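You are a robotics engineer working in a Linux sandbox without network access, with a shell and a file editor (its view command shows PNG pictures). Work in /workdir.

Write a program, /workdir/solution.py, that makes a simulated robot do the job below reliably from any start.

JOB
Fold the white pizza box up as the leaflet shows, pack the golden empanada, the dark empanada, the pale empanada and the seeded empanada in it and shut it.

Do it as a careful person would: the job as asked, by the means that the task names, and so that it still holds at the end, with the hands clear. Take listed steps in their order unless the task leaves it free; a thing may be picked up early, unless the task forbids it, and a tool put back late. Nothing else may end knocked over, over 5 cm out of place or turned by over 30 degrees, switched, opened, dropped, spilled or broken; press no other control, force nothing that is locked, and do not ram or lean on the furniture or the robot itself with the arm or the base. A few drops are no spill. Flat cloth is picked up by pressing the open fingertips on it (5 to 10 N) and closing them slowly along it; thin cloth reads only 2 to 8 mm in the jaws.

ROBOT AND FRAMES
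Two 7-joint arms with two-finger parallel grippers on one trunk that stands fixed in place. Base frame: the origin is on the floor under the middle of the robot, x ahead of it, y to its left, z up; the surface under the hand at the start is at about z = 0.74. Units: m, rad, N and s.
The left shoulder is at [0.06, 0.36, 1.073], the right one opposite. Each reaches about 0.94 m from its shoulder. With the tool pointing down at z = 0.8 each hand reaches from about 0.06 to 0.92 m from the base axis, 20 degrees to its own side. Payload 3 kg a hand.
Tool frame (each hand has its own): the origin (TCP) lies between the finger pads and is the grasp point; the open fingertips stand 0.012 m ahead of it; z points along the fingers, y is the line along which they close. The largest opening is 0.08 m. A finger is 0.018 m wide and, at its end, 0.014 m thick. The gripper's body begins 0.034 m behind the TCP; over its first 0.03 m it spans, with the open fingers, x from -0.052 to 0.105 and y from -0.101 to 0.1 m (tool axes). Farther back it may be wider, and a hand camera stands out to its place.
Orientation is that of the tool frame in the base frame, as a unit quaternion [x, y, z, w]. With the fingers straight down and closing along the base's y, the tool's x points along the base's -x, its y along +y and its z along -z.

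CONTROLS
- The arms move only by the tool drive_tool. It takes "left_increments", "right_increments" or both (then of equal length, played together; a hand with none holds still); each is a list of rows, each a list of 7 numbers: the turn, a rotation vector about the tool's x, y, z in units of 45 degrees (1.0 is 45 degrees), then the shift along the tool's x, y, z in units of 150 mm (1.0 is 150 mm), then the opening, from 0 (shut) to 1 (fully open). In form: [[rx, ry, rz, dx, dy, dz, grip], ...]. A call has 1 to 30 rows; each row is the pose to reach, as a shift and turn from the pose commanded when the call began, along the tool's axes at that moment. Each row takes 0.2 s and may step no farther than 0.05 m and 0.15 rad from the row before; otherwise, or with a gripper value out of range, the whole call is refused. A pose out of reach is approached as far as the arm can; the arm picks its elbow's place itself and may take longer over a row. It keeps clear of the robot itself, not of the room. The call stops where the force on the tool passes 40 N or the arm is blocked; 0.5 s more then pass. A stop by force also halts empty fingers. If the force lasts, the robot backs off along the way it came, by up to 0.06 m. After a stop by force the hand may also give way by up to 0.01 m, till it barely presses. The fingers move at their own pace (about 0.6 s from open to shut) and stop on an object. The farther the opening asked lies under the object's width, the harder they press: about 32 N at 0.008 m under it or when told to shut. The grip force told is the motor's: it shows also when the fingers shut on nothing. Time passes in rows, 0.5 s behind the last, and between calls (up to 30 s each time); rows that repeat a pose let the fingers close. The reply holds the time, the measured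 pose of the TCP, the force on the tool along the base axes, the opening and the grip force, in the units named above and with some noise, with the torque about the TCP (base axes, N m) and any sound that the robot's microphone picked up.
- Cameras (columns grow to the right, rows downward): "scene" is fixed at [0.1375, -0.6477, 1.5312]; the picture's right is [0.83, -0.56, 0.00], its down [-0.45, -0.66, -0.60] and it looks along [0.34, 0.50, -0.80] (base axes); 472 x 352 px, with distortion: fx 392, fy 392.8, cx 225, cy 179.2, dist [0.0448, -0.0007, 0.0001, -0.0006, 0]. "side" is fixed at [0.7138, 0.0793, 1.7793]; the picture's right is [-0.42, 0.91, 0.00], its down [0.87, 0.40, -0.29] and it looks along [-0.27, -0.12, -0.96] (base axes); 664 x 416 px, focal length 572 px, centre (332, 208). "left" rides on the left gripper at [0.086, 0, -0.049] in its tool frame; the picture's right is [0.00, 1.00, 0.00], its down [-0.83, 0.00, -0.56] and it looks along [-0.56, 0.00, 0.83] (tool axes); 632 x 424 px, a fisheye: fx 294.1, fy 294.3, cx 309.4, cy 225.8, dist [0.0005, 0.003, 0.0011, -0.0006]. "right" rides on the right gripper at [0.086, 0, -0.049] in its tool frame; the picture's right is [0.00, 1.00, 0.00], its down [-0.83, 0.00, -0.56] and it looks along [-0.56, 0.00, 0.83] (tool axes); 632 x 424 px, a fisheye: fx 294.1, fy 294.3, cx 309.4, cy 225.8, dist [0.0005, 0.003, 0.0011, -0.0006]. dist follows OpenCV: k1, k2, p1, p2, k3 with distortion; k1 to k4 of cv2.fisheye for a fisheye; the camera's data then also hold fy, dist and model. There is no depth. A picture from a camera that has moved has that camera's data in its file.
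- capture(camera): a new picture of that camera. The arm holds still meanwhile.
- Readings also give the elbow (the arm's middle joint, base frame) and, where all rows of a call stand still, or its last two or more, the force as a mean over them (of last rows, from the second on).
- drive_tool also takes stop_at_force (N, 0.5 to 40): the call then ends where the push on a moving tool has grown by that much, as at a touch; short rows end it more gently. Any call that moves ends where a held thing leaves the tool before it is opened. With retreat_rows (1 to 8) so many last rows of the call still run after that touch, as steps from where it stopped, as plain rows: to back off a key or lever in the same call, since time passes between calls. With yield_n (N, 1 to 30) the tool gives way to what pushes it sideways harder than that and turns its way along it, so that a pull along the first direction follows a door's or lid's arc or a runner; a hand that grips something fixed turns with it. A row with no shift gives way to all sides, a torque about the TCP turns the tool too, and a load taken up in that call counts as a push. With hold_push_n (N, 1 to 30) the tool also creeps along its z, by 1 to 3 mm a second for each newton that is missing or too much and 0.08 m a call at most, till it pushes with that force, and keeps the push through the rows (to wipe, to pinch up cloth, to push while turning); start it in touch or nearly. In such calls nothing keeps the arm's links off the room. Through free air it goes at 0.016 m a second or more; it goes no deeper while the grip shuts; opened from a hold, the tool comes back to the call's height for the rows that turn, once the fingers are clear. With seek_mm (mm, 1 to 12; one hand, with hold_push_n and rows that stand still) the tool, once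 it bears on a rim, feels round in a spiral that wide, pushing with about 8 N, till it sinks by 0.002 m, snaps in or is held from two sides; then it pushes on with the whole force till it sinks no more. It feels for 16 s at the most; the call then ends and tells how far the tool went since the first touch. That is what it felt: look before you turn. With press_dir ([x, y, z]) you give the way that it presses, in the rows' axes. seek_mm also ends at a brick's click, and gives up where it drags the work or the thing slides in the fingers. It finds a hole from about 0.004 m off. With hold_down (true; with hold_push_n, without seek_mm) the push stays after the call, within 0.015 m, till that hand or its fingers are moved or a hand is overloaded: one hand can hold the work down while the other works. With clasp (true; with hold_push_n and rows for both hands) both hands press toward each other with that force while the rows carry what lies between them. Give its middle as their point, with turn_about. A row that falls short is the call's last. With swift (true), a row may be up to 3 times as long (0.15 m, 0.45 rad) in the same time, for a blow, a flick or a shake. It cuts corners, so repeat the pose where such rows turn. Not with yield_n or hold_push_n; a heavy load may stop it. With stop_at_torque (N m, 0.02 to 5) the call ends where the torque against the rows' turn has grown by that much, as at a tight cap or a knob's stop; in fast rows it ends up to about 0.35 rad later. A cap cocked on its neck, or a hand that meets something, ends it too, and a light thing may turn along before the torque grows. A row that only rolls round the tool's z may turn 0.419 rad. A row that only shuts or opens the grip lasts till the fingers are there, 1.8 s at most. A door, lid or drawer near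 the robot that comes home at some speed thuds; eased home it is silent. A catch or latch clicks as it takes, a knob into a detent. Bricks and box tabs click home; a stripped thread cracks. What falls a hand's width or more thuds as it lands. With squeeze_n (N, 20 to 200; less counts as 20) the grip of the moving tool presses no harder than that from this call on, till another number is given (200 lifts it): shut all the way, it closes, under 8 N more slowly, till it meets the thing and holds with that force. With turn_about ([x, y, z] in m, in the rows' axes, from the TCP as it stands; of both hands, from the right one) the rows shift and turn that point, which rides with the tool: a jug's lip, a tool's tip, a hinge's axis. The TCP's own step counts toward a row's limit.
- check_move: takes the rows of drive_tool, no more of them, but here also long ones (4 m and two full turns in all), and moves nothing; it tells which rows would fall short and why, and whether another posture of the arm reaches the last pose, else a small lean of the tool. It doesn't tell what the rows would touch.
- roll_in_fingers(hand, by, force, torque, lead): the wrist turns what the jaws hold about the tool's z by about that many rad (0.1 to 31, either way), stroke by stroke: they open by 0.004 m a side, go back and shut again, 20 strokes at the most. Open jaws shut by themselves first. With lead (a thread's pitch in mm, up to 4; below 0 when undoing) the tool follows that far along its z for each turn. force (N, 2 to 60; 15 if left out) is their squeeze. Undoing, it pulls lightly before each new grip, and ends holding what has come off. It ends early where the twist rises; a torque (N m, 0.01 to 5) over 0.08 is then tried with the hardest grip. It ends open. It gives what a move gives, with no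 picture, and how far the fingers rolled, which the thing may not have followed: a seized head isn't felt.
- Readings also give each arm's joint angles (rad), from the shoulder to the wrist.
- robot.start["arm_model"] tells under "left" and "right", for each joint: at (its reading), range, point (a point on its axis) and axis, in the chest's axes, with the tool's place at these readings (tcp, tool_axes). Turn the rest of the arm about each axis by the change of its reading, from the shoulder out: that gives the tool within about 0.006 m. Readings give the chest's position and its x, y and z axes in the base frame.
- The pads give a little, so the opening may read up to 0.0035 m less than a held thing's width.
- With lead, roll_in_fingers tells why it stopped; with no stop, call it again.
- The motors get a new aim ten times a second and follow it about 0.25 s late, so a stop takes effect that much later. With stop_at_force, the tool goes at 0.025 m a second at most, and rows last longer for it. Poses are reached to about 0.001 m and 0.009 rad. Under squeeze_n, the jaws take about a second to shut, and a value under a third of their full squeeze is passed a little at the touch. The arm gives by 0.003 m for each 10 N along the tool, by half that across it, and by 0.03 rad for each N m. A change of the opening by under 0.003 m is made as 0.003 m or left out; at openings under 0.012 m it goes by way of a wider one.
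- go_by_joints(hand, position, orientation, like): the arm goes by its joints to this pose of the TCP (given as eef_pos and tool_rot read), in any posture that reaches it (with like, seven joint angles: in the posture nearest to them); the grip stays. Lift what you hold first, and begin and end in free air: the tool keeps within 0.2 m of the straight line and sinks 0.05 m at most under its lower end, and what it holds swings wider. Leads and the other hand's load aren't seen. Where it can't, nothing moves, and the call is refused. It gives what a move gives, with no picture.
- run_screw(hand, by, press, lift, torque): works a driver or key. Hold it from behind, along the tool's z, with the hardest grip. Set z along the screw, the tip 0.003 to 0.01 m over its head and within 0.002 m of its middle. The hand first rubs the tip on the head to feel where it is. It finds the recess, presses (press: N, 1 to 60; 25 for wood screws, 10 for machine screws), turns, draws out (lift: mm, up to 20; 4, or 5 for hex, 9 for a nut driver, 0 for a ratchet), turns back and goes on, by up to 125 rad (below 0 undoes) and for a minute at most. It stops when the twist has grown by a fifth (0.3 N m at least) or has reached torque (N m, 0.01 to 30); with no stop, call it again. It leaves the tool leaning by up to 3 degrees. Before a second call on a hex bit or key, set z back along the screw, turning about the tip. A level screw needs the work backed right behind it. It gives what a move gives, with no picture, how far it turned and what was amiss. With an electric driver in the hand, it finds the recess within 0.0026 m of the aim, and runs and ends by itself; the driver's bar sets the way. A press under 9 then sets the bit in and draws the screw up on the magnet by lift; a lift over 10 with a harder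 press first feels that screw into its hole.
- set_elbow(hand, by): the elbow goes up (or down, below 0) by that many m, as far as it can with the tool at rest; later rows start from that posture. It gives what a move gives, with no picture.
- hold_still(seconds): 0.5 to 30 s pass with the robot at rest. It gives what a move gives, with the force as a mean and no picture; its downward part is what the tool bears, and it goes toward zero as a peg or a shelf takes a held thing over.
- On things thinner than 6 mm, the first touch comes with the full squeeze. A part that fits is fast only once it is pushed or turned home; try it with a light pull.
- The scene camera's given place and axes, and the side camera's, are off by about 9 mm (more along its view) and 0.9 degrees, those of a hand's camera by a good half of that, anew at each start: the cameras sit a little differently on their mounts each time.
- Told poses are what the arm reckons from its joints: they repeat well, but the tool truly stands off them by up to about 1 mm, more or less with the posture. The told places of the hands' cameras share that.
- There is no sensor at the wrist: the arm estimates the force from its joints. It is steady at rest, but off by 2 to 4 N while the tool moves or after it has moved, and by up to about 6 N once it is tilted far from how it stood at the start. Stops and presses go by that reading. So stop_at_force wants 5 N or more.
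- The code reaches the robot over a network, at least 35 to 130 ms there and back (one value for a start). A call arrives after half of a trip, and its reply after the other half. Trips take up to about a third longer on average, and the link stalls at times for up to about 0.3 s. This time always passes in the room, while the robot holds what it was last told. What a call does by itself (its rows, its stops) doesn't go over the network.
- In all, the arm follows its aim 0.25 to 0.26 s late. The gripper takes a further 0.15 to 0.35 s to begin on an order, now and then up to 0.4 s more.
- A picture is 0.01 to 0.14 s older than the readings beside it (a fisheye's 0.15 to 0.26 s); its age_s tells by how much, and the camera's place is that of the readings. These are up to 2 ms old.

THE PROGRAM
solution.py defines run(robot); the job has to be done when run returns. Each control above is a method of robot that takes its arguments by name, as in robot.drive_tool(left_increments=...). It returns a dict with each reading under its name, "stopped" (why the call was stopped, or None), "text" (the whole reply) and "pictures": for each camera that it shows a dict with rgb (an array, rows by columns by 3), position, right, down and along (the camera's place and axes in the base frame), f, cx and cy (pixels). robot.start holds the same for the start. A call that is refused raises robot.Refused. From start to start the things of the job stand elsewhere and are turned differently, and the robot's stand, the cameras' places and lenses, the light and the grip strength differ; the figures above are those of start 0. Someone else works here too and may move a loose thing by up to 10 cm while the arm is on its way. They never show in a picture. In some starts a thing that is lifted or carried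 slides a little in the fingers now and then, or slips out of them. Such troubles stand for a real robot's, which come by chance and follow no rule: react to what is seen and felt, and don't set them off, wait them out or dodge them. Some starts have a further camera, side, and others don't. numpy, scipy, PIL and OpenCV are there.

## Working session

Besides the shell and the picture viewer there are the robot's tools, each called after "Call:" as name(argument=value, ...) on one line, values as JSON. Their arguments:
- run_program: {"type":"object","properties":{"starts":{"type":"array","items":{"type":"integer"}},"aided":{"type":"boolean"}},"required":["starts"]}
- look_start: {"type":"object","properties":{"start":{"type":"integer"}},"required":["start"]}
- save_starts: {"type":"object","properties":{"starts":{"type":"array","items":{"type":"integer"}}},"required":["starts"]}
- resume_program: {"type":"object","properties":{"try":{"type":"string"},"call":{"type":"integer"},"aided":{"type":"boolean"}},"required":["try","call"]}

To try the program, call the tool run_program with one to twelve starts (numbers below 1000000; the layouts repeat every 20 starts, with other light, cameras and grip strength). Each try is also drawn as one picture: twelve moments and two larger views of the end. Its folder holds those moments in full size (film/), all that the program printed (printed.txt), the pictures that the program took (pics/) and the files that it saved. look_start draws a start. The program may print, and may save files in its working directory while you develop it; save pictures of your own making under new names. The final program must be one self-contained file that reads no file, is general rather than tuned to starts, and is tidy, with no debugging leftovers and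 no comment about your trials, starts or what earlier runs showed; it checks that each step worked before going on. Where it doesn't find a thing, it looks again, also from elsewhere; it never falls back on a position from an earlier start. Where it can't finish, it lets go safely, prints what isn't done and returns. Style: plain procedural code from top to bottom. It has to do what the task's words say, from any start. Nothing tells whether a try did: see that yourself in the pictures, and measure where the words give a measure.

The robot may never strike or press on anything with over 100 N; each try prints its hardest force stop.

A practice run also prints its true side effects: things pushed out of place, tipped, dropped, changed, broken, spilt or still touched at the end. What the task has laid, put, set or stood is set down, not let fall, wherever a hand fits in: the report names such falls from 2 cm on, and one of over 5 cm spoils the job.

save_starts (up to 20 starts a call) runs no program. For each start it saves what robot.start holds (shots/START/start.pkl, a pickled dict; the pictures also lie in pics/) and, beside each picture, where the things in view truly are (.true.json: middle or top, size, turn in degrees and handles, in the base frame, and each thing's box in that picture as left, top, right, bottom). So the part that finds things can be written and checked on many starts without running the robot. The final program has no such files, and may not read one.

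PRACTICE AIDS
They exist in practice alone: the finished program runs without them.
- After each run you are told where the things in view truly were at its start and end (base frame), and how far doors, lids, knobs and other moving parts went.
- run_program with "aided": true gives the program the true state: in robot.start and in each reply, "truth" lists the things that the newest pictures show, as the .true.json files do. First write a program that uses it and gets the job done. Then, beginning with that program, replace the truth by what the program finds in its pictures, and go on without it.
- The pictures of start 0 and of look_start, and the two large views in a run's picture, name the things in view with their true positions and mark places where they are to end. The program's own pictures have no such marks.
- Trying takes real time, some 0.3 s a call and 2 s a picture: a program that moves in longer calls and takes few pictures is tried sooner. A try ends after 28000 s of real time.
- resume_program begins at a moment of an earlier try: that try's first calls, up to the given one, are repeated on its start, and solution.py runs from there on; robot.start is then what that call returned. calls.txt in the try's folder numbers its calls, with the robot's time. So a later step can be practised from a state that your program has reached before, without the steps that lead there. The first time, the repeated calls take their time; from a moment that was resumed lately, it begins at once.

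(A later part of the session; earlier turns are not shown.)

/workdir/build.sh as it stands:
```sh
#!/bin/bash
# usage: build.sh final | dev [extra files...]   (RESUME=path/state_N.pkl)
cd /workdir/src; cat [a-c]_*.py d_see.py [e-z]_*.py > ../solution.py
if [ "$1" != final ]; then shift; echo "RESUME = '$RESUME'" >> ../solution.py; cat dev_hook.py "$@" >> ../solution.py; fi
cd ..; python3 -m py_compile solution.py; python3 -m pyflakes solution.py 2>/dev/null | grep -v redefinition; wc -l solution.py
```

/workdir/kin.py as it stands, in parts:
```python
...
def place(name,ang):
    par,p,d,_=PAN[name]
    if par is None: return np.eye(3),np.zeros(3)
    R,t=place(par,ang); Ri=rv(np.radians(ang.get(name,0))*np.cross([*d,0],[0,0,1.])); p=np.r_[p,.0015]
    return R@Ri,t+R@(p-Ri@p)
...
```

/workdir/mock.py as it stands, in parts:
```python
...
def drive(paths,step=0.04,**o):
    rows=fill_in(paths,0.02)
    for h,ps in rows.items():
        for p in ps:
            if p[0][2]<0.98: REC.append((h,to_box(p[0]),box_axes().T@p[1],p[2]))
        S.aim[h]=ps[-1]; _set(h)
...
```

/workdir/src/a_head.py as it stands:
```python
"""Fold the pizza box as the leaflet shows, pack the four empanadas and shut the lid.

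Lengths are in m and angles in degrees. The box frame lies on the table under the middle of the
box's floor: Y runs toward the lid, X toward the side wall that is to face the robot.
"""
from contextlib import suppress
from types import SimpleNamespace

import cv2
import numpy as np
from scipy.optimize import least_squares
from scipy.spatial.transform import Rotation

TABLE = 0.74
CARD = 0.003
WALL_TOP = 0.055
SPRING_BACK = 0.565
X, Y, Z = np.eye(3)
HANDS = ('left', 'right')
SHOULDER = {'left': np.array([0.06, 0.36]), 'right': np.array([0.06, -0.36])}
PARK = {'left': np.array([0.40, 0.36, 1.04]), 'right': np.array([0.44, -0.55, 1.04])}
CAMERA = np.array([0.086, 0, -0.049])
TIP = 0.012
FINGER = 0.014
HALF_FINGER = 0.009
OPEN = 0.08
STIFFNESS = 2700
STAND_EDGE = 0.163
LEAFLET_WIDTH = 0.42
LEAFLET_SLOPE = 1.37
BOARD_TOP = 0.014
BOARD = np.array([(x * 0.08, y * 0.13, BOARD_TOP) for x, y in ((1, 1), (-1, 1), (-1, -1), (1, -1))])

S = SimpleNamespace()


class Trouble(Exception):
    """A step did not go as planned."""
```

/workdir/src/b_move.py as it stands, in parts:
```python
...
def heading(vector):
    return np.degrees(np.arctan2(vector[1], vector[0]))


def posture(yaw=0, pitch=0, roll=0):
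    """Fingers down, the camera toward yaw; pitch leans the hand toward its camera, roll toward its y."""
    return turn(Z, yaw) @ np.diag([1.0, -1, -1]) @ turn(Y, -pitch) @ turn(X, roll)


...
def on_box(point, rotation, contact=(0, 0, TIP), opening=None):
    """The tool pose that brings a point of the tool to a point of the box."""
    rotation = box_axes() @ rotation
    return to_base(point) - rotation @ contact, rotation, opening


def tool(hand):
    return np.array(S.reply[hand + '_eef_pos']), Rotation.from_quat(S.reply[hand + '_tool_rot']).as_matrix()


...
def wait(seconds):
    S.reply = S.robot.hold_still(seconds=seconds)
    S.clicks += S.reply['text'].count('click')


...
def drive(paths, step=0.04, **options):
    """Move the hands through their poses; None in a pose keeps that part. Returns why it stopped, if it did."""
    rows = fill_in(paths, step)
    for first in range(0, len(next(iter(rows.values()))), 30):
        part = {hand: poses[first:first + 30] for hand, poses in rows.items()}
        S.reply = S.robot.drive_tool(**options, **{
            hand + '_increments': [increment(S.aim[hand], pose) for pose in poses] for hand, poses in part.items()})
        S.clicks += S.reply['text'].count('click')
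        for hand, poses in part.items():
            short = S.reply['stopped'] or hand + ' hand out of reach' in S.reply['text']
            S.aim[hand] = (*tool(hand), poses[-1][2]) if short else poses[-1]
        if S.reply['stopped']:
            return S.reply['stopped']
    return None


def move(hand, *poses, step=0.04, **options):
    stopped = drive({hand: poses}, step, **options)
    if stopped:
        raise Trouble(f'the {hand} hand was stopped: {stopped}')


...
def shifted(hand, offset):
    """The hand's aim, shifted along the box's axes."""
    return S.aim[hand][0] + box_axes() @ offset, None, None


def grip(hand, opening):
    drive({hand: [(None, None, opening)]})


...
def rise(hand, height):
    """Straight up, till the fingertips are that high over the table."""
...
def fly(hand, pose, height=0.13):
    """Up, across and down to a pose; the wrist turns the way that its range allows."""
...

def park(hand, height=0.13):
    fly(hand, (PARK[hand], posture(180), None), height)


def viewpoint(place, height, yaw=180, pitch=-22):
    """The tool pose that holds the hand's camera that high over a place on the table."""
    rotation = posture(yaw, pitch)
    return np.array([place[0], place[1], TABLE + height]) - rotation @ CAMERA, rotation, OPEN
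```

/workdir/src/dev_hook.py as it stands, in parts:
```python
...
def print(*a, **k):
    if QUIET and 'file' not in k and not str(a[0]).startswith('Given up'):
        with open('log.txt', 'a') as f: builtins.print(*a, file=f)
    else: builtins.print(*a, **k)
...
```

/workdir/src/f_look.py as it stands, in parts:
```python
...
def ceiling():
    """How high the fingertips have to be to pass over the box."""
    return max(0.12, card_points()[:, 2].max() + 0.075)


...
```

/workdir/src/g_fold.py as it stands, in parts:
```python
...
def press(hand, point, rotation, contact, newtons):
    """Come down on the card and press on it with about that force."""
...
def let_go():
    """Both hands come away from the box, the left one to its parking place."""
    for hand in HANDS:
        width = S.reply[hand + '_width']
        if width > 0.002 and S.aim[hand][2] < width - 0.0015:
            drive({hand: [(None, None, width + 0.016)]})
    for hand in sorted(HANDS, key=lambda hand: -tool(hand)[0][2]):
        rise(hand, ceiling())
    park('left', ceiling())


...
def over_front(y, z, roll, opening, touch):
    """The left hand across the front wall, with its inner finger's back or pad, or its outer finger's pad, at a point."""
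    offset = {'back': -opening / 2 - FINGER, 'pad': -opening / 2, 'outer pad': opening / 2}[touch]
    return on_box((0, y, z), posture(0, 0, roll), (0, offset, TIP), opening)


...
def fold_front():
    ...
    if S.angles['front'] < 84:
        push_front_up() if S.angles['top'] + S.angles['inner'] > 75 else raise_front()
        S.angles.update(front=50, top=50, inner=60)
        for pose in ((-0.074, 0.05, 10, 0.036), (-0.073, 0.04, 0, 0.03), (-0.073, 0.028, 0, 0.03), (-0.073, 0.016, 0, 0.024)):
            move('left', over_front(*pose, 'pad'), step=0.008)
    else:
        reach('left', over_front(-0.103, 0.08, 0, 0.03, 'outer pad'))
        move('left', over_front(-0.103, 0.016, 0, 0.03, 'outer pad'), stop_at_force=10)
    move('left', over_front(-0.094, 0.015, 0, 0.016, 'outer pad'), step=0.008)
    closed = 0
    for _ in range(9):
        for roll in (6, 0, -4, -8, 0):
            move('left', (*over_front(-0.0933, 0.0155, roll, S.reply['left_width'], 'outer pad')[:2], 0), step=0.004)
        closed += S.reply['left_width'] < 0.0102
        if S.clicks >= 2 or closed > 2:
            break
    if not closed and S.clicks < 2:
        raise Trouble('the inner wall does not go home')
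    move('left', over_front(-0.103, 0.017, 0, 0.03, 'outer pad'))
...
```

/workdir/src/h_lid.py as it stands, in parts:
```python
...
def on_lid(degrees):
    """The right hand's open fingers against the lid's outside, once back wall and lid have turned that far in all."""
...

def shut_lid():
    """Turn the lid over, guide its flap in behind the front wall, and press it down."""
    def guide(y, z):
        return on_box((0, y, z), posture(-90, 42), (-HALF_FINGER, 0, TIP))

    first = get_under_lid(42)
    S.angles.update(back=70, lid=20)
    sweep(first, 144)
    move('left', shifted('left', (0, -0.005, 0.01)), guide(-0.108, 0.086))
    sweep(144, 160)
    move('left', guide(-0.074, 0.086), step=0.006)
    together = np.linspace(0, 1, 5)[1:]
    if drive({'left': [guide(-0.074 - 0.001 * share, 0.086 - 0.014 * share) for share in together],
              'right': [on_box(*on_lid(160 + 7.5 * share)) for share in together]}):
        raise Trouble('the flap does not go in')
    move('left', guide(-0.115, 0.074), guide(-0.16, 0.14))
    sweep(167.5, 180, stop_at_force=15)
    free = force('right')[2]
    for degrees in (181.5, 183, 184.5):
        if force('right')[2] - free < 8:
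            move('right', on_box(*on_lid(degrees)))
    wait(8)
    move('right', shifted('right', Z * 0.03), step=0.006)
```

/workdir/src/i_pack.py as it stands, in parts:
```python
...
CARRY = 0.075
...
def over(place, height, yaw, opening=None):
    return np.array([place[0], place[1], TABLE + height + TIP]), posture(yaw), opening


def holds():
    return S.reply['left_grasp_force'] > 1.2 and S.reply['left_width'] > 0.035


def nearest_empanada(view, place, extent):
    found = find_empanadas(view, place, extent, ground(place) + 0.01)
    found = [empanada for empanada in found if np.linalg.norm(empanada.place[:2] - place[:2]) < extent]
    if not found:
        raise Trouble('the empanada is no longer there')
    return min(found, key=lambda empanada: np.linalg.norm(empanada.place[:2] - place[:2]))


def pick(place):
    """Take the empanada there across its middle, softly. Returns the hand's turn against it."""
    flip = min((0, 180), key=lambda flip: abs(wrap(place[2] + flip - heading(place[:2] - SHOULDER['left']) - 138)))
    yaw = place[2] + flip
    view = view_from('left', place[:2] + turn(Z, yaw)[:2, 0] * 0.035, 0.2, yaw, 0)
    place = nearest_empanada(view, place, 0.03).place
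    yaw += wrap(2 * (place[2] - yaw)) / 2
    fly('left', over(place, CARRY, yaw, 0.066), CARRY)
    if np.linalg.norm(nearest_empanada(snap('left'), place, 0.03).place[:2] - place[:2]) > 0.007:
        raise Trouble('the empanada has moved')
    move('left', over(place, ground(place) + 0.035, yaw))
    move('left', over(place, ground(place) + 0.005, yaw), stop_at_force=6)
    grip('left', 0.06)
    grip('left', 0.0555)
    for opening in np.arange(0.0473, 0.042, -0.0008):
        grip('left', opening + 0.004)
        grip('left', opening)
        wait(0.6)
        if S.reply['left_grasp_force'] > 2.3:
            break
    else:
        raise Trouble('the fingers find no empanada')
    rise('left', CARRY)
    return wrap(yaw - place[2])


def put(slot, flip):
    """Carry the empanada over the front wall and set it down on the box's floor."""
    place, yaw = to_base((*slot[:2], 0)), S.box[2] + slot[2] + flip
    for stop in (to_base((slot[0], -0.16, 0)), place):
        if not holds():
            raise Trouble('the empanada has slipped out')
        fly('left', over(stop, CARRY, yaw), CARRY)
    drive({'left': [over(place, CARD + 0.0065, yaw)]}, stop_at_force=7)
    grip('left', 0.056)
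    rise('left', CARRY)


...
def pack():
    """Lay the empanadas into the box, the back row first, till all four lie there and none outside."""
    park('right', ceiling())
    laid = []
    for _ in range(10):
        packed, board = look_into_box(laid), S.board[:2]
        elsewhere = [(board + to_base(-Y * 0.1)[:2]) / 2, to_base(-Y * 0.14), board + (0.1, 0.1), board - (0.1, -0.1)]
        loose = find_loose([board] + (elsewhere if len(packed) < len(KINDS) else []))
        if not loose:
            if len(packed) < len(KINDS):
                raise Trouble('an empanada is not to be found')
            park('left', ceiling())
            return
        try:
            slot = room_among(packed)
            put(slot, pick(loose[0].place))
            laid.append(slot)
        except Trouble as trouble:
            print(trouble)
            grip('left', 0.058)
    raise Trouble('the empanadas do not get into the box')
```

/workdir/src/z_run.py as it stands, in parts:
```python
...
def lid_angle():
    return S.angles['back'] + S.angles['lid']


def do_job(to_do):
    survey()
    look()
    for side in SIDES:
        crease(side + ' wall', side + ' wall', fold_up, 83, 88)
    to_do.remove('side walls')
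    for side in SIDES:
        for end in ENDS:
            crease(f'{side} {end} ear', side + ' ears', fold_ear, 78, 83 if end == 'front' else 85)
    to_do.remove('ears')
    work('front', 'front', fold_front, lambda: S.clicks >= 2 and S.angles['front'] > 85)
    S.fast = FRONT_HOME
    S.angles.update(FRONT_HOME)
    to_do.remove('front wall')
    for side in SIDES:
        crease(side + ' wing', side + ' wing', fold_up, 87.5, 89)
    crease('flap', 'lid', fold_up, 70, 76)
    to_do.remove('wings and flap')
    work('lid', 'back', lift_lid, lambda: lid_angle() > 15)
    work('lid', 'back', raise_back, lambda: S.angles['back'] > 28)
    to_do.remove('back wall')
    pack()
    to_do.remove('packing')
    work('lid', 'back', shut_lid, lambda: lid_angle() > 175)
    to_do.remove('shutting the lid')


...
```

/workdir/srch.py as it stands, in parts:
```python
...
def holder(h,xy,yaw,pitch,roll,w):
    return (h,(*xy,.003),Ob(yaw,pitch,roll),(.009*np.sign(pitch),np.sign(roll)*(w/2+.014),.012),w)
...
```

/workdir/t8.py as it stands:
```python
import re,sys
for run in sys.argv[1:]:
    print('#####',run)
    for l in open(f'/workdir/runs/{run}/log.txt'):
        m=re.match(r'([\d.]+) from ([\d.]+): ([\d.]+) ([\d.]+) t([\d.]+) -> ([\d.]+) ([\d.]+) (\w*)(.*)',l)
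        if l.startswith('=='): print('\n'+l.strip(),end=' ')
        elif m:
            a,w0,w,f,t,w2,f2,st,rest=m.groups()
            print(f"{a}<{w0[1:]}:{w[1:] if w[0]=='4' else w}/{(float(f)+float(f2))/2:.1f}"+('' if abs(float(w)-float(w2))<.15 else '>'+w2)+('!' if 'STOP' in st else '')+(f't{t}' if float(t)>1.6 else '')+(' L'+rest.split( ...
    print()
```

```bash
cd /workdir; cut -c1-170 runs/061_start18/printed.txt | head -70; sed -n 286,323p runs/066_start5/calls.txt | tr '\n' ';' | sed 's/drive_tool//g'; echo; sed -n 250,285p runs/066_start11/calls.txt | tr '\n' ';' | sed 's/drive_tool//g'; echo;  sed -n 259,300p runs/066_start12/calls.txt | tr '\n' ';' | sed 's/drive_tool//g'; echo; for s in 4 5 6 7 8 10 11 12 13 19; do grep -B1 -m1 "fold_front" runs/066_start$s/log.txt | head -1 | cut -c1-110; done
```

```text
  1 F89 T97 I62 b[0 2]-0 L[0.8 -82.2 19.4]f[-1 3 5]w25 R[-1.1 77.3 9.6]f[0 -1 26]w32
  2 F89 T97 I62 b[0 2]-0 L[0.8 -82.1 19.2]f[-1 3 4]w25 R[-0.6 77.1 9.7]f[1 -2 18]w32
  3 F89 T96 I63 b[0 1]-0 L[0.9 -81.9 19. ]f[2 5 7]w22 R[-0.7 77.2 9.7]f[0 -2 17]w32
  4 F90 T90 I69 b[0 1]-0 L[0.6 -81.8 19.4]f[3 -6 9]w22 R[-0.7 77. 9.7]f[0 -2 17]w32
      w 0.0221 19.4
  5 F90 T90 I70 b[-1  1]-0 L[0.1 -82. 18.8]f[4 -8 11]w24 R[-0.5 77.2 9.7]f[0 -2 16]w32
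      w 0.0242 20.5
  6 F90 T86 I76 b[-1  1]-0 L[-0.1 -81.5 18.6]f[1 -6 7]w20 R[-0.8 77.1 9.7]f[1 -2 18]w32
      w 0.02 18.8
  7 F89 T84 I81 b[-1  2]-0 L[-0.1 -82.6 19.2]f[-1 0 4]w18 R[-0.7 77.7 9.7]f[1 -3 17]w32
      w 0.0177 14.1
  8 F90 T79 I86 b[-1  2]-0 L[-0.4 -82.5 18.9]f[2 -2 7]w19 R[-0.7 77.3 9.7]f[1 -3 17]w32
      w 0.019 16.3
  9 F90 T79 I86 b[-1  2]-0 L[-0.3 -82.9 18.6]f[1 -7 9]w20 R[-0.8 77. 9.7]f[1 -2 17]w32
      w 0.0203 19.3
  10 F90 T73 I96 b[-1  2]-0 L[-0.4 -83.2 18.1]f[1 -6 7]w15 R[-0.7 77.3 9.7]f[1 -2 17]w32
      w 0.0153 17.6
  11 F89 T72 I101 b[-1  2]-0 L[-0.3 -84.4 18.1]f[-2 1 4]w13 R[-0.8 77.5 9.7]f[1 -2 18]w32
      w 0.013 20.2
  12 F90 T70 I104 b[-1  2]-0 L[-0.1 -84.9 18.2]f[1 -1 5]w14 R[-0.7 77.4 9.7]f[1 -2 18]w32
      w 0.0138 19.9
  13 F90 T70 I110 b[-1  3]-0 L[-0.4 -86.8 17.8]f[1 -6 7]w11 R[-0.8 77.2 9.8]f[2 -1 18]w32
      w 0.0109 16.1
  14 F90 T72 I108 b[-1  2]-0 L[0.1 -86.1 17. ]f[-2 3 2]w9 R[-1. 77.1 9.7]f[2 -2 18]w32
      w 0.0094 14.3
  15 F90 T72 I108 b[0 2]-0 L[0.6 -86. 16.8]f[-2 5 0]w10 R[-0.7 77.7 9.7]f[2 0 16]w32
      w 0.0104 17.1
   !16 heard: click, click ['_run_code', '<module>', 'run']
  16 F90 T80 I101 b[0 1]-0 L[0.5 -87.7 16.2]f[1 -2 3]w10 R[-0.7 77.3 9.7]f[2 0 17]w32
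      w 0.0099 15.8
  17 F90 T80 I101 b[0 1]-0 L[0.4 -88.2 16. ]f[2 -3 4]w11 R[-0.8 77.1 9.7]f[2 -1 16]w32
      w 0.0109 17.6
  18 F90 T80 I101 b[-1  1]-0 L[0.2 -87.7 15.6]f[-1 1 0]w10 R[-0.8 77.7 9.7]f[1 -1 16]w32
      w 0.0096 15.3
  19 F90 T80 I101 b[0 0]-0 L[0.3 -87.1 15.5]f[0 3 0]w10 R[-0.8 77.8 9.7]f[1 -2 17]w32
      w 0.0104 17.0
  20 F90 T80 I101 b[0 0]-0 L[0.2 -88.6 15.8]f[-1 -2 1]w10 R[-0.8 77.4 9.8]f[1 -2 17]w32
      w 0.0096 15.9
  21 F90 T80 I101 b[-1  0]-0 L[0. -88.9 15.4]f[0 -2 2]w11 R[-0.8 77.4 9.7]f[1 -2 16]w32
      w 0.0109 18.1
  22 F90 T80 I101 b[-1  1]-0 L[-0. -87.7 15.2]f[-1 -1 0]w10 R[-1.1 77. 9.7]f[1 -2 18]w32
      w 0.0096 15.0
  23 F90 T80 I101 b[0 0]-0 L[0.5 -87.2 15.1]f[-1 2 0]w10 R[-0.8 77.8 9.7]f[1 -1 19]w32
      w 0.0104 16.9
  24 F90 T80 I101 b[0 0]-0 L[0.5 -88.1 15. ]f[4 -3 5]w9 R[-0.8 77. 9.7]f[1 -1 19]w32
  25 F90 T80 I100 b[0 0]-0 L[0.1 -87.7 16.8]f[1 -1 0]w30 R[-0.8 77.4 9.7]f[1 -1 19]w32
  26 F90 T80 I100 b[0 0]-0 L[0.5 -87.7 74.3]f[0 -1 -1]w30 R[-0.9 77.4 9.7]f[1 -1 18]w32
  27 F90 T80 I100 b[0 0]-0 L[0.6 -87.7 74.7]f[0 0 0]w0 R[-0.8 77.5 9.7]f[1 -1 19]w32
  28 F90 T80 I100 b[0 0]-0 L[0.7 -87.5 59.3]f[0 -1 0]w0 R[-0.8 77.4 9.7]f[1 -1 18]w32
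  29 F90 T80 I100 b[0 0]-0 L[-0.1 -87. 55. ]f[2 -2 6]w0 R[-0.7 77.3 9.7]f[1 -1 18]w32
  30 F90 T80 I99 b[0 0]-0 L[-0.2 -86.5 54.8]f[5 -3 12]w0 R[-0.7 77.2 9.7]f[1 -1 18]w32
  31 F90 T80 I99 b[0 0]-0 L[0. -86.3 54.7]f[4 -4 14]w0 R[-0.7 77.2 9.7]f[2 -1 18]w32
286 598.6 s ;287 602.3 s ;288 605.5 s ;289 606.9 s ;290 607.9 s hold_still;291 608.0 s capture;292 611.3 s ;293 612.4 s ;294 613.2 s ;295 614.9 s ;296 616.1 s ;297 617.0 s ;298 620.6 s ;299 624.1 s hold_still;300 625.2 s ;301 626.0 s ;302 626.8 s ;303 627.7 s ;304 632.1 s ;305 636.8 s ;306 643.4 s hold_still;307 644.3 s ;308 645.3 s ;309 646.2 s ;310 647.0 s ;311 647.7 s ;312 648.7 s ;313 650.2 s ;314 651.1 s ;315 652.1 s ;316 653.0 s ;317 654.3 s ;318 656.0 s ;319 656.7 s ;320 657.5 s ;321 658.4 s ;322 659.5 s ;323 660.7 s ;
250 521.8 s ;251 526.2 s ;252 529.5 s ;253 530.9 s ;254 531.8 s ;255 532.9 s hold_still;256 533.0 s capture;257 536.3 s ;258 537.5 s ;259 538.4 s ;260 540.4 s ;261 541.2 s ;262 542.4 s ;263 543.4 s ;264 547.0 s ;265 550.7 s hold_still;266 552.5 s ;267 553.3 s ;268 554.1 s ;269 555.7 s ;270 560.2 s ;271 565.0 s ;272 571.6 s hold_still;273 572.6 s ;274 573.8 s ;275 574.8 s ;276 575.6 s ;277 576.4 s ;278 577.4 s ;279 578.5 s ;280 580.0 s ;281 581.0 s ;282 582.6 s ;283 583.5 s ;284 584.3 s ;285 585.5 s ;
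259 516.1 s ;260 520.6 s ;261 523.9 s ;262 525.2 s ;263 526.0 s ;264 527.0 s hold_still;265 527.1 s capture;266 530.4 s ;267 531.5 s ;268 532.3 s ;269 533.0 s ;270 534.8 s ;271 535.5 s ;272 536.7 s ;273 537.6 s ;274 541.2 s ;275 544.8 s hold_still;276 546.5 s ;277 547.2 s ;278 548.0 s ;279 549.5 s ;280 553.8 s ;281 558.6 s ;282 565.1 s hold_still;283 566.1 s ;284 567.0 s ;285 568.0 s ;286 568.8 s ;287 569.5 s ;288 570.5 s ;289 571.4 s ;290 572.9 s ;291 573.8 s ;292 574.9 s ;293 576.2 s ;294 577.4 s ;295 578.2 s ;296 578.9 s ;297 579.7 s ;298 580.5 s ;299 582.8 s ;300 584.1 s ;
  236 look [  0.521  -0.23  182.368] exp 1 -1 0 sh0.92 nW87 fW87 nF86 fF85 nB86 fB86 err -0.4 1.4 0.0 
  285 look [  0.523  -0.231 182.048] exp 0 -0 0 sh0.93 nW87 fW86 nF86 fF86 nB86 fB86 err 0.9 1.0 -0.1 
  287 look [  0.523  -0.264 181.819] exp 0 -1 0 sh0.92 nW87 fW86 nF87 fF86 nB86 fB86 err 0.3 0.2 -0.0 
  220 look [  0.521  -0.231 182.656] exp 1 -0 0 sh0.95 nW85 fW87 nF85 fF87 nB86 fB86 err 0.4 0.6 0.2 
  225 look [  0.522  -0.229 182.45 ] exp 1 -1 0 sh0.91 nW87 fW87 nF86 fF85 nB86 fB86 err -0.0 0.4 0.1 
  243 look [  0.476  -0.28  182.054] exp 1 0 -0 sh0.96 nW87 fW86 nF85 fF85 nB87 fB87 err 0.0 0.8 -0.1 
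  225 look [  0.48   -0.299 182.219] exp 0 1 -0 sh0.90 nW85 fW86 nF88 fF88 nB87 fB86 err -0.1 1.3 -0.1 nF=84 f
  258 look [  0.455  -0.339 184.195] exp 0 1 -0 sh0.92 nW87 fW87 nF85 fF87 nB87 fB87 err 0.3 0.4 0.1 
  229 look [  0.49   -0.271 179.739] exp -0 -1 0 sh0.93 nW85 fW83 nF87 fF87 nB87 fB87 err 0.2 1.1 -0.1 nF=84
  259 look [  0.485  -0.35  179.956] exp 0 -0 0 sh0.91 nW85 fW84 nF84 fF85 nB87 fB88 err 0.5 1.8 0.1 
```

```bash
cd /workdir; python3 - <<'E'
def sub(p,old,new):
    s=open(p).read(); assert s.count(old)==1,(p,old); open(p,'w').write(s.replace(old,new))
sub('src/a_head.py',"CAMERA = np.array","RESTING_JOINTS = [0, -0.5, 0, 2.6, 0, 1, 0]\nCAMERA = np.array")
sub('src/b_move.py','''def park(hand, height=0.13):
    fly(hand, (PARK[hand], posture(180), None), height)
''','''def park(hand, height=0.13):
    """To the hand's parking place. An elbow that has swung out is raised first, and the joints are unwound there."""
    rise(hand, height)
    way, elbow = tool(hand)[0][:2] - SHOULDER[hand], S.reply[hand + '_elbow'][:2] - SHOULDER[hand]
    if abs(np.linalg.det([way, elbow])) > 0.13 * np.linalg.norm(way):
        S.reply = S.robot.set_elbow(hand=hand, by=0.3)
        S.aim[hand] = (*tool(hand), S.aim[hand][2])
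    with suppress(Trouble):
        fly(hand, (PARK[hand], posture(180), None), height)
    with suppress(S.robot.Refused):
        S.reply = S.robot.go_by_joints(hand=hand, position=PARK[hand].tolist(), orientation=[0, 1, 0, 0], like=RESTING_JOINTS)
        S.aim[hand] = (*(tool(hand) if S.reply['stopped'] else (PARK[hand], posture(180))), S.aim[hand][2])
    if np.linalg.norm(tool(hand)[0] - PARK[hand]) > 0.05:
        raise Trouble(f'the {hand} hand does not get out of the way')
''')
sub('src/g_fold.py','''    """Both hands come away from the box, the left one to its parking place."""''','''    """Both hands come away from the box. The left one parks, and the right one too if its shoulder has wound up."""''')
sub('src/g_fold.py','''    park('left', ceiling())
''','''    park('left', ceiling())
    first, _, third = S.reply['right_joint angles'][:3]
    if abs(first - third) > 2:
        park('right', ceiling())
''')
sub('src/g_fold.py','''    move('left', over_front(-0.094, 0.015, 0, 0.016, 'outer pad'), step=0.008)
    closed = 0
''','''    move('right', shifted('right', Z * 0.014), shifted('right', (0, 0.035, 0.014)))
    press('right', holder.point + Y * 0.035, holder.rotation, holder.contact, 12)
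    move('left', over_front(-0.094, 0.015, 0, 0.016, 'outer pad'), step=0.008)
    closed = 0
''')
sub('src/i_pack.py','''    return S.reply['left_grasp_force'] > 1.2 and S.reply['left_width'] > 0.035
''','''    return S.reply['left_grasp_force'] > 0.5 and S.reply['left_width'] > 0.035


def close_softly():
    """Close on an empanada by the least steps there are. The gripper moves by whole millimetres from where it stands,
    and squeezes on if that leaves it short of the opening asked, so each step is asked a little under a whole number."""
    grip('left', 0.06)
    grip('left', 0.056)
    grip('left', 0.0513)
    for step in (0.00372, 0.00472, 0.00472):
        grip('left', S.reply['left_width'] - step)
        wait(0.6)
        if S.reply['left_grasp_force'] > 0.75:
            return
        grip('left', S.reply['left_width'] + 0.003)
    raise Trouble('the fingers find no empanada')
''')
s=open('src/i_pack.py').read()
a=s.index("    grip('left', 0.06)\n    grip('left', 0.0555)"); b=s.index("    rise('left', CARRY)\n    return wrap")
open('src/i_pack.py','w').write(s[:a]+"    close_softly()\n"+s[b:])
sub('src/z_run.py',"fold_up, 70, 76)","fold_up, 65, 71)")
sub('src/z_run.py',"lambda: lid_angle() > 175)","lambda: lid_angle() > 178.5)")
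sub('src/h_lid.py','''def shut_lid():
    """Turn the lid over, guide its flap in behind the front wall, and press it down."""
''','''def tuck_in():
    """Turn the lid over and guide its flap in behind the front wall."""
''')
sub('src/h_lid.py','''guide(-0.16, 0.14))
''','''guide(-0.16, 0.14))


def shut_lid():
    """Tuck the flap in, unless it is in already, and press the lid down."""
    if lid_angle() < 168:
        tuck_in()
    else:
        fly('right', on_box(*on_lid(160), OPEN), ceiling())
''')
E
echo "QUIET = True" > src/dev_x.py; python3 t8.py 069_start13 069_start5 | cut -c1-330; for s in 4 5 6 7 8 10 12 19; do tail -1 runs/066_start$s/log.txt | cut -c1-200; done
```

```text
##### 069_start13

== golden 47.2<1.0:7.9/2.0>48.1  47.2<1.0:7.9/2.2  48.1<1.9:8.5/1.1  47.6<1.4:8.3/1.2  48.5<2.3:8.7/0.8  46.9<0.6:7.9/2.8  47.0<0.8:7.9/2.5  47.0<0.8:7.9/2.4  47.0<0.8:7.9/2.2  47.0<0.8:7.9/2.5  47.0<0.8:7.9/2.0  48.1<1.9:8.5/1.4  47.6<1.4:8.3/1.6  
== dark 48.5<2.3:8.7/0.7  48.0<1.7:8.3/1.8  47.5<1.2:8.3/1.6  47.5<1.2:8.1/2.3  47.2<1.0:8.1/2.0  47.2<1.0:8.1/2.0  48.4<2.1:8.5/1.2  47.6<1.4:8.3/2.0  47.5<1.2:8.1/2.3  47.2<1.0:8.1/1.7  47.2<1.0:8.1/2.2  48.4<2.1:8.5/1.2  47.6<1.4:8.3/1.6  
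== pale 47.5<1.2:8.1/1.6  47.2<1.0:8.1/2.0  47.2<1.0:8.1/2.2  47.2<1.0:7.9/2.0  48.1<1.9:8.5/1.2  46.6<0.4:7.7/2.5  48.0<1.7:8.3/1.6  47.6<1.4:8.3/2.1  47.5<1.2:8.1/2.3  47.2<1.0:8.1/2.0  47.2<1.0:7.9/1.8  48.1<1.9:8.5/1.2  47.6<1.4:8.3/1.8  
== seeded 47.5<1.2:8.1/1.8 L015  47.2<1.0:8.1/1.9 L015  47.2<1.0:8.1/1.9 L015  47.0<0.8:7.9/2.2 L014  47.0<0.8:7.9/2.0 L015  47.0<0.8:7.9/2.2 L014  47.0<0.8:7.9/2.0 L015  48.1<1.9:8.5/0.9 L015  47.6<1.4:8.3/1.7 L015  47.5<1.2:8.1/1.9 L015  48.4<2.1:8.5/0.8 L015  48.0<1.7:8.3/1.6 L015  47.5<1.2:8.1/1.9 L015  
##### 069_start5

== golden 47.2<1.0:7.8/2.9  47.0<0.8:7.5/3.5  47.8<1.5:8.0/2.2  48.2<2.0:8.4/1.7  47.6<1.4:7.9/2.6  47.1<0.9:7.6/3.5  46.9<0.6:7.4/3.5  47.6<1.4:8.0/2.2  47.2<1.0:7.8/3.1  48.0<1.7:8.1/2.1  47.4<1.1:7.8/2.7  48.0<1.8:8.2/1.7!  47.5<1.2:7.8/2.5  
== dark 48.0<1.8:8.2/1.5!  48.5<2.2:8.5/1.3  47.9<1.6:8.1/2.3  47.2<1.0:7.8/2.5  47.0<0.8:7.5/3.3  47.8<1.5:8.0/2.0  48.2<2.0:8.4/1.5  47.6<1.4:7.9/2.3  47.1<0.9:7.6/3.2  46.9<0.6:7.4/3.5  47.6<1.4:8.0/2.2  48.2<2.0:8.4/1.9  47.6<1.4:7.9/2.4  
== pale 47.1<0.9:7.6/3.1  46.9<0.6:7.4/3.5  47.6<1.4:8.0/2.0  47.2<1.0:7.8/3.4  48.0<1.7:8.1/1.9  47.4<1.1:7.8/2.5  48.0<1.8:8.2/1.8!  47.5<1.2:7.8/2.6  48.0<1.8:8.2/1.9!  47.5<1.2:7.9/2.9  47.0<0.8:7.6/3.2  47.9<1.6:8.1/2.3  48.4<2.1:8.4/1.2  
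== seeded 47.6<1.4:8.0/2.5 L015  47.1<0.9:7.6/2.6>47.8 L014  48.0<1.7:8.1/2.1 L015  47.4<1.1:7.8/2.8 L014  47.0<0.8:7.5/3.0 L014  47.8<1.5:8.0/2.4 L015  47.2<1.0:7.8/2.9 L015  47.9<1.6:8.1/2.0 L015  47.4<1.1:7.8/3.0 L015  47.0<0.8:7.5/3.8 L014  47.8<1.5:8.0/2.3 L014  47.2<1.0:7.8/2.8 L015  48.0<1.7:8.1/1.8 L015  
  639 look [  0.501  -0.08  184.11 ] exp 1 -0 -0 sh0.94 nW91 fW91 F90 T81 I98 Bk89 Lid93 Fl81 nG75 fG90 nF90 fF90 nB85 fB85 err -0.9 -0.1 -0.0 Fl=87 nG=89 nB=90 fB=90
  688 look [  0.502  -0.081 183.877] exp -1 -0 0 sh0.82 nW92 fW91 F90 T81 I98 Bk89 Lid94 Fl83 nG31 fG90 nF90 fF90 nB86 fB86 err 0.4 -0.4 -0.0 Fl=86 nG=92 nB=90 fB=90
  664 look [  0.492  -0.072 184.829] exp 1 -1 -0 sh0.89 nW91 fW91 F90 T81 I98 Bk89 Lid94 Fl83 nG91 fG91 nF90 fF90 nB85 fB84 err 0.0 -0.4 0.1 Fl=86 nB=90 fB=90
  593 look [  0.503  -0.083 183.992] exp 0 -1 0 sh0.94 nW91 fW91 F90 T81 I98 Bk88 Lid94 Fl81 nG104 fG90 nF90 fF90 nB85 fB85 err 0.0 -0.9 0.2 Fl=85 nG=93 nB=90 fB=90
  606 look [  0.504  -0.082 183.777] exp 0 -0 0 sh0.92 nW91 fW90 F90 T81 I98 Bk88 Lid90 Fl83 nG96 fG90 nF90 fF90 nB85 fB84 err -0.3 -0.8 0.1 Fl=90 nG=92 nB=90 fB=89
  606 look [  0.503  -0.093 183.99 ] exp 0 -1 0 sh0.87 nW91 fW91 F90 T81 I98 Bk88 Lid95 Fl82 nG71 fG90 nF90 fF90 nB84 fB83 err 0.2 -0.4 0.2 Fl=85 nG=92 nB=90 fB=90
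  658 look [  0.462  -0.153 182.637] exp 0 -1 -0 sh0.93 nW91 fW90 F90 T81 I98 Bk87 Lid91 Fl83 nG95 fG90 nF90 fF90 nB85 fB84 err 0.0 -0.5 0.0 Fl=90 nG=90 nB=89 fB=89
  658 look [  0.494  -0.118 183.997] exp 0 0 0 sh0.95 nW91 fW90 F90 T81 I98 Bk89 Lid94 Fl82 nG102 fG91 nF90 fF90 nB85 fB84 err 0.5 0.5 0.0 Fl=87 nG=92 nB=90 fB=90
```

```bash
cd /workdir; python3 - <<'E'
def sub(p,old,new):
    s=open(p).read(); assert s.count(old)==1,(p,old); open(p,'w').write(s.replace(old,new))
s=open('src/i_pack.py').read()
a=s.index("def holds():"); b=s.index("def nearest_empanada")
open('src/i_pack.py','w').write(s[:a]+'''def holds(newtons=0.6):
    """Whether the left fingers press on something; a reading that says no is taken again."""
    if S.reply['left_grasp_force'] < newtons:
        wait(0.6)
    return S.reply['left_grasp_force'] >= newtons


def narrow(opening):
    """Close the left fingers to about that opening. They move by whole millimetres and squeeze on where that leaves
    them wider than asked, so the step asked for is a little under a whole number."""
    width = S.reply['left_width']
    grip('left', width - round(width - opening, 3) + 0.00028)


def close_softly():
    for opening in (0.06, 0.0555, 0.051):
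        narrow(opening)
    for opening in (0.047, 0.046, 0.045, 0.044):
        narrow(opening)
        wait(0.6)
        if holds(1.1):
            return
        grip('left', S.reply['left_width'] + 0.0033)
    raise Trouble('the fingers find no empanada')


def carry(pose):
    for _ in range(3):
        if not holds():
            raise Trouble('the empanada has slipped out')
        with suppress(Trouble):
            return fly('left', pose, CARRY)
    raise Trouble('the empanada does not get to the box')


'''+s[b:])
sub('src/i_pack.py','''        if not holds():
            raise Trouble('the empanada has slipped out')
        fly('left', over(stop, CARRY, yaw), CARRY)
''','''        carry(over(stop, CARRY, yaw))
''')
sub('src/i_pack.py','''            print(trouble)
            grip('left', 0.058)
''','''            print(trouble)
            if holds():
                drive({'left': [over(tool('left')[0], CARD + 0.0065, heading(tool('left')[1][:, 0]))]}, stop_at_force=6)
            grip('left', 0.058)
''')
E
sed -n 25,110p src/i_pack.py; ./build.sh dev dev_x.py; python3 mock.py | head -3
```

```text
    """How high what lies at that place rests over the table."""
    if np.all(np.abs(in_frame(np.array([*place[:2], 0]), S.board))[:2] < BOARD[0, :2]):
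        return BOARD_TOP
    return CARD if np.all(np.abs(in_box(place)[:2]) < PANELS['floor'].outline.max(0)[:2]) else 0


def over(place, height, yaw, opening=None):
    return np.array([place[0], place[1], TABLE + height + TIP]), posture(yaw), opening


def holds(newtons=0.6):
    """Whether the left fingers press on something; a reading that says no is taken again."""
    if S.reply['left_grasp_force'] < newtons:
        wait(0.6)
    return S.reply['left_grasp_force'] >= newtons


def narrow(opening):
    """Close the left fingers to about that opening. They move by whole millimetres and squeeze on where that leaves
    them wider than asked, so the step asked for is a little under a whole number."""
    width = S.reply['left_width']
    grip('left', width - round(width - opening, 3) + 0.00028)


def close_softly():
    for opening in (0.06, 0.0555, 0.051):
        narrow(opening)
    for opening in (0.047, 0.046, 0.045, 0.044):
        narrow(opening)
        wait(0.6)
        if holds(1.1):
            return
        grip('left', S.reply['left_width'] + 0.0033)
    raise Trouble('the fingers find no empanada')


def carry(pose):
    for _ in range(3):
        if not holds():
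            raise Trouble('the empanada has slipped out')
        with suppress(Trouble):
            return fly('left', pose, CARRY)
    raise Trouble('the empanada does not get to the box')


def nearest_empanada(view, place, extent):
    found = find_empanadas(view, place, extent, ground(place) + 0.01)
    found = [empanada for empanada in found if np.linalg.norm(empanada.place[:2] - place[:2]) < extent]
    if not found:
        raise Trouble('the empanada is no longer there')
    return min(found, key=lambda empanada: np.linalg.norm(empanada.place[:2] - place[:2]))


def pick(place):
    """Take the empanada there across its middle, softly. Returns the hand's turn against it."""
    flip = min((0, 180), key=lambda flip: abs(wrap(place[2] + flip - heading(place[:2] - SHOULDER['left']) - 138)))
    yaw = place[2] + flip
    view = view_from('left', place[:2] + turn(Z, yaw)[:2, 0] * 0.035, 0.2, yaw, 0)
    place = nearest_empanada(view, place, 0.03).place
    yaw += wrap(2 * (place[2] - yaw)) / 2
    fly('left', over(place, CARRY, yaw, 0.066), CARRY)
    if np.linalg.norm(nearest_empanada(snap('left'), place, 0.03).place[:2] - place[:2]) > 0.007:
        raise Trouble('the empanada has moved')
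    move('left', over(place, ground(place) + 0.035, yaw))
    move('left', over(place, ground(place) + 0.005, yaw), stop_at_force=6)
    close_softly()
    rise('left', CARRY)
    return wrap(yaw - place[2])


def put(slot, flip):
    """Carry the empanada over the front wall and set it down on the box's floor."""
    place, yaw = to_base((*slot[:2], 0)), S.box[2] + slot[2] + flip
    for stop in (to_base((slot[0], -0.16, 0)), place):
        carry(over(stop, CARRY, yaw))
    drive({'left': [over(place, CARD + 0.0065, yaw)]}, stop_at_force=7)
    grip('left', 0.056)
    rise('left', CARRY)


def look_into_box(laid):
    """Where empanadas lie in the box, in its frame: those seen, and any that was laid there and does not show."""
    found = find_empanadas(look(None, 'left'), S.box, 0.1, CARD + 0.01)
    seen = [in_box(empanada.place) for empanada in found if ground(empanada.place) == CARD]
    return seen + [place for place in laid if all(np.linalg.norm((place - other)[:2]) > 0.035 for other in seen)]

1447 solution.py
 0   100 *  25 * 113    18    91 * 130    55 *  41  4
 1 * 100    25 * 105    18 * 102 * 107    30 *  18  5
 2   109    28 * 106    21 * 125 * 135    58 *  45  4
```

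Call:
run_program(starts=[31,33,26,32,29,34,35,36,37,38,20,21], aided=true)

```text
start 31: the program ran to its end; ended at 1218 s after 660 calls; force stops 0; side effects: none; picture: runs/071_start31/film.png
truly, at the start (base frame, m): white pizza box middle [0.493, -0.208, 0.741], turned 148.0 degrees; golden empanada middle [0.558, 0.062, 0.767], turned 128.0 degrees; white pizza box inside top [0.492, -0.209, 0.743], turned 148.0 degrees; dark empanada middle [0.616, 0.117, 0.767], turned 135.0 degrees; pale empanada middle [0.477, 0.152, 0.767], turned 137.0 degrees; seeded empanada middle [0.537, 0.205, 0.767], turned 130.0 degrees; white pizza box left side middle [0.601, -0.275, 0.741], turned to 0.0 degrees (shut 90.0, open 0.0); white pizza box left front ear middle [0.663, -0.175, 0.741], turned to -0.0 degrees (shut 90.0, open 0.0); white pizza box front wall middle [0.555, -0.108, 0.741], turned to -0.0 degrees (shut 90.0, open 0.0); white pizza box wall top middle [0.57, -0.084, 0.741], turned to -0.0 degrees (shut 90.0, open 0.0); white pizza box inner wall middle [0.585, -0.06, 0.741], turned to -0.0 degrees (shut 90.0, open 0.0); serving board middle [0.55, 0.135, 0.747], turned 42.0 degrees; white pizza box left back ear middle [0.539, -0.374, 0.741], turned to 0.0 degrees (shut 90.0, open 0.0); white pizza box back wall middle [0.431, -0.308, 0.741], turned to -0.0 degrees (shut 90.0, open 0.0); white pizza box right side middle [0.385, -0.141, 0.741], turned to 0.0 degrees (shut 90.0, open 0.0); white pizza box right front ear middle [0.447, -0.041, 0.741], turned to -0.0 degrees (shut 90.0, open 0.0)
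truly, at the end (base frame, m): white pizza box middle [0.498, -0.133, 0.741], turned -178.0 degrees; golden empanada middle [0.547, -0.169, 0.756], turned -175.0 degrees; white pizza box inside top [0.498, -0.135, 0.743], turned -178.0 degrees; dark empanada middle [0.454, -0.171, 0.756], turned 2.0 degrees; pale empanada middle [0.543, -0.1, 0.756], turned 180.0 degrees; seeded empanada middle [0.454, -0.103, 0.756], turned -3.0 degrees; white pizza box lid middle [0.498, -0.14, 0.789], turned to 94.5 degrees (shut 90.0, open 0.0); white pizza box wall top middle [0.495, -0.045, 0.793], turned to 80.6 degrees (shut 90.0, open 0.0); white pizza box right lid wing middle [0.402, -0.14, 0.769], turned to 90.9 degrees (shut 90.0, open 0.0); white pizza box right side middle [0.397, -0.136, 0.767], turned to 90.0 degrees (shut 90.0, open 0.0); white pizza box right front ear middle [0.423, -0.047, 0.767], turned to 89.6 degrees (shut 90.0, open 0.0); white pizza box inner wall middle [0.496, -0.048, 0.769], turned to 98.5 degrees (shut 90.0, open 0.0); white pizza box lid flap middle [0.496, -0.053, 0.765], turned to 85.3 degrees (shut 90.0, open 0.0); white pizza box front wall middle [0.495, -0.041, 0.767], turned to 89.5 degrees (shut 90.0, open 0.0); white pizza box back wall middle [0.501, -0.226, 0.767], turned to 87.7 degrees (shut 90.0, open 0.0); white pizza box left lid wing middle [0.595, -0.134, 0.769], turned to 90.1 degrees (shut 90.0, open 0.0)
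truly, parts that move: white pizza box left side turns from 90 (shut) to 0 (open) degrees: 0 at the start, 0 to 148.3 on the way, 89.6 at the end; white pizza box left front ear turns from 90 (shut) to 0 (open) degrees: -0 at the start, -34.4 to 142.5 on the way, 89.6 at the end; white pizza box front wall turns from 90 (shut) to 0 (open) degrees: -0 at the start, -0 to 90.6 on the way, 89.5 at the end; white pizza box wall top turns from 90 (shut) to 0 (open) degrees: -0 at the start, -0 to 97.8 on the way, 80.6 at the end; white pizza box inner wall turns from 90 (shut) to 0 (open) degrees: -0 at the start, -0 to 110.2 on the way, 98.5 at the end; white pizza box left back ear turns from 90 (shut) to 0 (open) degrees: 0 at the start, -34.4 to 147.2 on the way, 89.5 at the end; white pizza box back wall turns from 90 (shut) to 0 (open) degrees: -0 at the start, -0.4 to 90.5 on the way, 87.7 at the end; white pizza box right side turns from 90 (shut) to 0 (open) degrees: 0 at the start, 0 to 146.8 on the way, 90 at the end

start 33: the program ran to its end; ended at 1217 s after 664 calls; force stops 1, the hardest at 40 N; side effects: none; picture: runs/071_start33/film.png
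truly, at the start (base frame, m): white pizza box middle [0.435, -0.143, 0.741], turned 167.0 degrees; golden empanada middle [0.428, 0.179, 0.767], turned 88.0 degrees; white pizza box inside top [0.434, -0.144, 0.743], turned 167.0 degrees; dark empanada middle [0.508, 0.183, 0.767], turned 95.0 degrees; pale empanada middle [0.425, 0.3, 0.767], turned 97.0 degrees; seeded empanada middle [0.505, 0.301, 0.767], turned 90.0 degrees; leaflet middle [0.798, -0.265, 0.873], turned -82.0 degrees; white pizza box left side middle [0.559, -0.172, 0.741], turned to 0.0 degrees (shut 90.0, open 0.0); white pizza box left front ear middle [0.585, -0.057, 0.741], turned to -0.0 degrees (shut 90.0, open 0.0); serving board middle [0.47, 0.24, 0.747], turned 2.0 degrees; white pizza box left back ear middle [0.532, -0.285, 0.741], turned to 0.0 degrees (shut 90.0, open 0.0); white pizza box front wall middle [0.462, -0.028, 0.741], turned to -0.0 degrees (shut 90.0, open 0.0); white pizza box wall top middle [0.468, 0.0, 0.741], turned to -0.0 degrees (shut 90.0, open 0.0); white pizza box back wall middle [0.408, -0.257, 0.741], turned to -0.0 degrees (shut 90.0, open 0.0); white pizza box inner wall middle [0.475, 0.027, 0.741], turned to -0.0 degrees (shut 90.0, open 0.0); white pizza box left lid wing middle [0.495, -0.396, 0.741], turned to 0.0 degrees (shut 90.0, open 0.0)
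truly, at the end (base frame, m): white pizza box middle [0.503, -0.083, 0.741], turned -176.0 degrees; golden empanada middle [0.553, -0.118, 0.756], turned -176.0 degrees; white pizza box inside top [0.503, -0.085, 0.743], turned -176.0 degrees; dark empanada middle [0.455, -0.124, 0.756], turned 3.0 degrees; pale empanada middle [0.548, -0.05, 0.756], turned -176.0 degrees; seeded empanada middle [0.45, -0.056, 0.756], turned 3.0 degrees; serving board middle [0.47, 0.24, 0.747], turned 2.0 degrees; white pizza box lid middle [0.503, -0.09, 0.79], turned to 94.2 degrees (shut 90.0, open 0.0); white pizza box wall top middle [0.497, 0.005, 0.793], turned to 81.1 degrees (shut 90.0, open 0.0); white pizza box right lid wing middle [0.406, -0.094, 0.77], turned to 90.0 degrees (shut 90.0, open 0.0); white pizza box right side middle [0.401, -0.09, 0.767], turned to 90.0 degrees (shut 90.0, open 0.0); white pizza box right front ear middle [0.425, 0.0, 0.767], turned to 89.6 degrees (shut 90.0, open 0.0); white pizza box right back ear middle [0.436, -0.176, 0.767], turned to 89.5 degrees (shut 90.0, open 0.0); white pizza box inner wall middle [0.497, 0.001, 0.768], turned to 98.0 degrees (shut 90.0, open 0.0); white pizza box lid flap middle [0.498, -0.003, 0.766], turned to 85.6 degrees (shut 90.0, open 0.0); white pizza box front wall middle [0.497, 0.008, 0.767], turned to 89.5 degrees (shut 90.0, open 0.0)
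truly, parts that move: white pizza box left side turns from 90 (shut) to 0 (open) degrees: 0 at the start, 0 to 148.1 on the way, 89.6 at the end; white pizza box left front ear turns from 90 (shut) to 0 (open) degrees: -0 at the start, -33.5 to 144.2 on the way, 89.6 at the end; white pizza box left back ear turns from 90 (shut) to 0 (open) degrees: 0 at the start, -33.5 to 147.3 on the way, 89.4 at the end; white pizza box front wall turns from 90 (shut) to 0 (open) degrees: -0 at the start, -0 to 90.6 on the way, 89.5 at the end; white pizza box wall top turns from 90 (shut) to 0 (open) degrees: -0 at the start, -0.1 to 98.2 on the way, 81.1 at the end; white pizza box back wall turns from 90 (shut) to 0 (open) degrees: -0 at the start, -0.5 to 90.5 on the way, 87.6 at the end; white pizza box inner wall turns from 90 (shut) to 0 (open) degrees: -0 at the start, -0 to 110.2 on the way, 98 at the end; white pizza box left lid wing turns from 90 (shut) to 0 (open) degrees: 0 at the start, 0 to 155.7 on the way, 90.4 at the end

start 26: the program ran to its end; ended at 1217 s after 647 calls; force stops 0; side effects: none; picture: runs/071_start26/film.png
truly, at the start (base frame, m): white pizza box middle [0.429, -0.177, 0.741], turned 169.0 degrees; golden empanada middle [0.42, 0.296, 0.767], turned -25.0 degrees; white pizza box inside top [0.428, -0.178, 0.743], turned 169.0 degrees; dark empanada middle [0.393, 0.221, 0.767], turned -18.0 degrees; pale empanada middle [0.533, 0.252, 0.767], turned -16.0 degrees; seeded empanada middle [0.503, 0.177, 0.767], turned -23.0 degrees; leaflet middle [0.812, -0.162, 0.873], turned -105.0 degrees; white pizza box left side middle [0.554, -0.2, 0.741], turned to 0.0 degrees (shut 90.0, open 0.0); white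 pizza box left front ear middle [0.575, -0.084, 0.741], turned to -0.0 degrees (shut 90.0, open 0.0); white pizza box left back ear middle [0.532, -0.315, 0.741], turned to 0.0 degrees (shut 90.0, open 0.0); white pizza box front wall middle [0.45, -0.061, 0.741], turned to -0.0 degrees (shut 90.0, open 0.0); white pizza box wall top middle [0.455, -0.033, 0.741], turned to -0.0 degrees (shut 90.0, open 0.0); serving board middle [0.461, 0.234, 0.747], turned -111.0 degrees; white pizza box inner wall middle [0.461, -0.005, 0.741], turned to -0.0 degrees (shut 90.0, open 0.0); white pizza box back wall middle [0.407, -0.292, 0.741], turned to -0.0 degrees (shut 90.0, open 0.0); white pizza box left lid wing middle [0.501, -0.427, 0.741], turned to 0.0 degrees (shut 90.0, open 0.0)
truly, at the end (base frame, m): white pizza box middle [0.492, -0.072, 0.741], turned -176.0 degrees; golden empanada middle [0.54, -0.105, 0.756], turned -176.0 degrees; white pizza box inside top [0.492, -0.073, 0.743], turned -176.0 degrees; dark empanada middle [0.45, -0.111, 0.756], turned 4.0 degrees; pale empanada middle [0.537, -0.036, 0.756], turned -172.0 degrees; seeded empanada middle [0.446, -0.043, 0.756], turned 0.0 degrees; serving board middle [0.461, 0.234, 0.747], turned -111.0 degrees; white pizza box lid middle [0.492, -0.079, 0.789], turned to 94.5 degrees (shut 90.0, open 0.0); white pizza box wall top middle [0.485, 0.017, 0.793], turned to 80.3 degrees (shut 90.0, open 0.0); white pizza box right lid wing middle [0.395, -0.083, 0.769], turned to 90.1 degrees (shut 90.0, open 0.0); white pizza box right side middle [0.39, -0.079, 0.767], turned to 90.0 degrees (shut 90.0, open 0.0); white pizza box right front ear middle [0.413, 0.011, 0.767], turned to 89.6 degrees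 (shut 90.0, open 0.0); white pizza box right back ear middle [0.425, -0.165, 0.767], turned to 89.5 degrees (shut 90.0, open 0.0); white pizza box inner wall middle [0.485, 0.013, 0.769], turned to 98.8 degrees (shut 90.0, open 0.0); white pizza box lid flap middle [0.486, 0.008, 0.765], turned to 85.3 degrees (shut 90.0, open 0.0); white pizza box front wall middle [0.485, 0.02, 0.767], turned to 89.5 degrees (shut 90.0, open 0.0)
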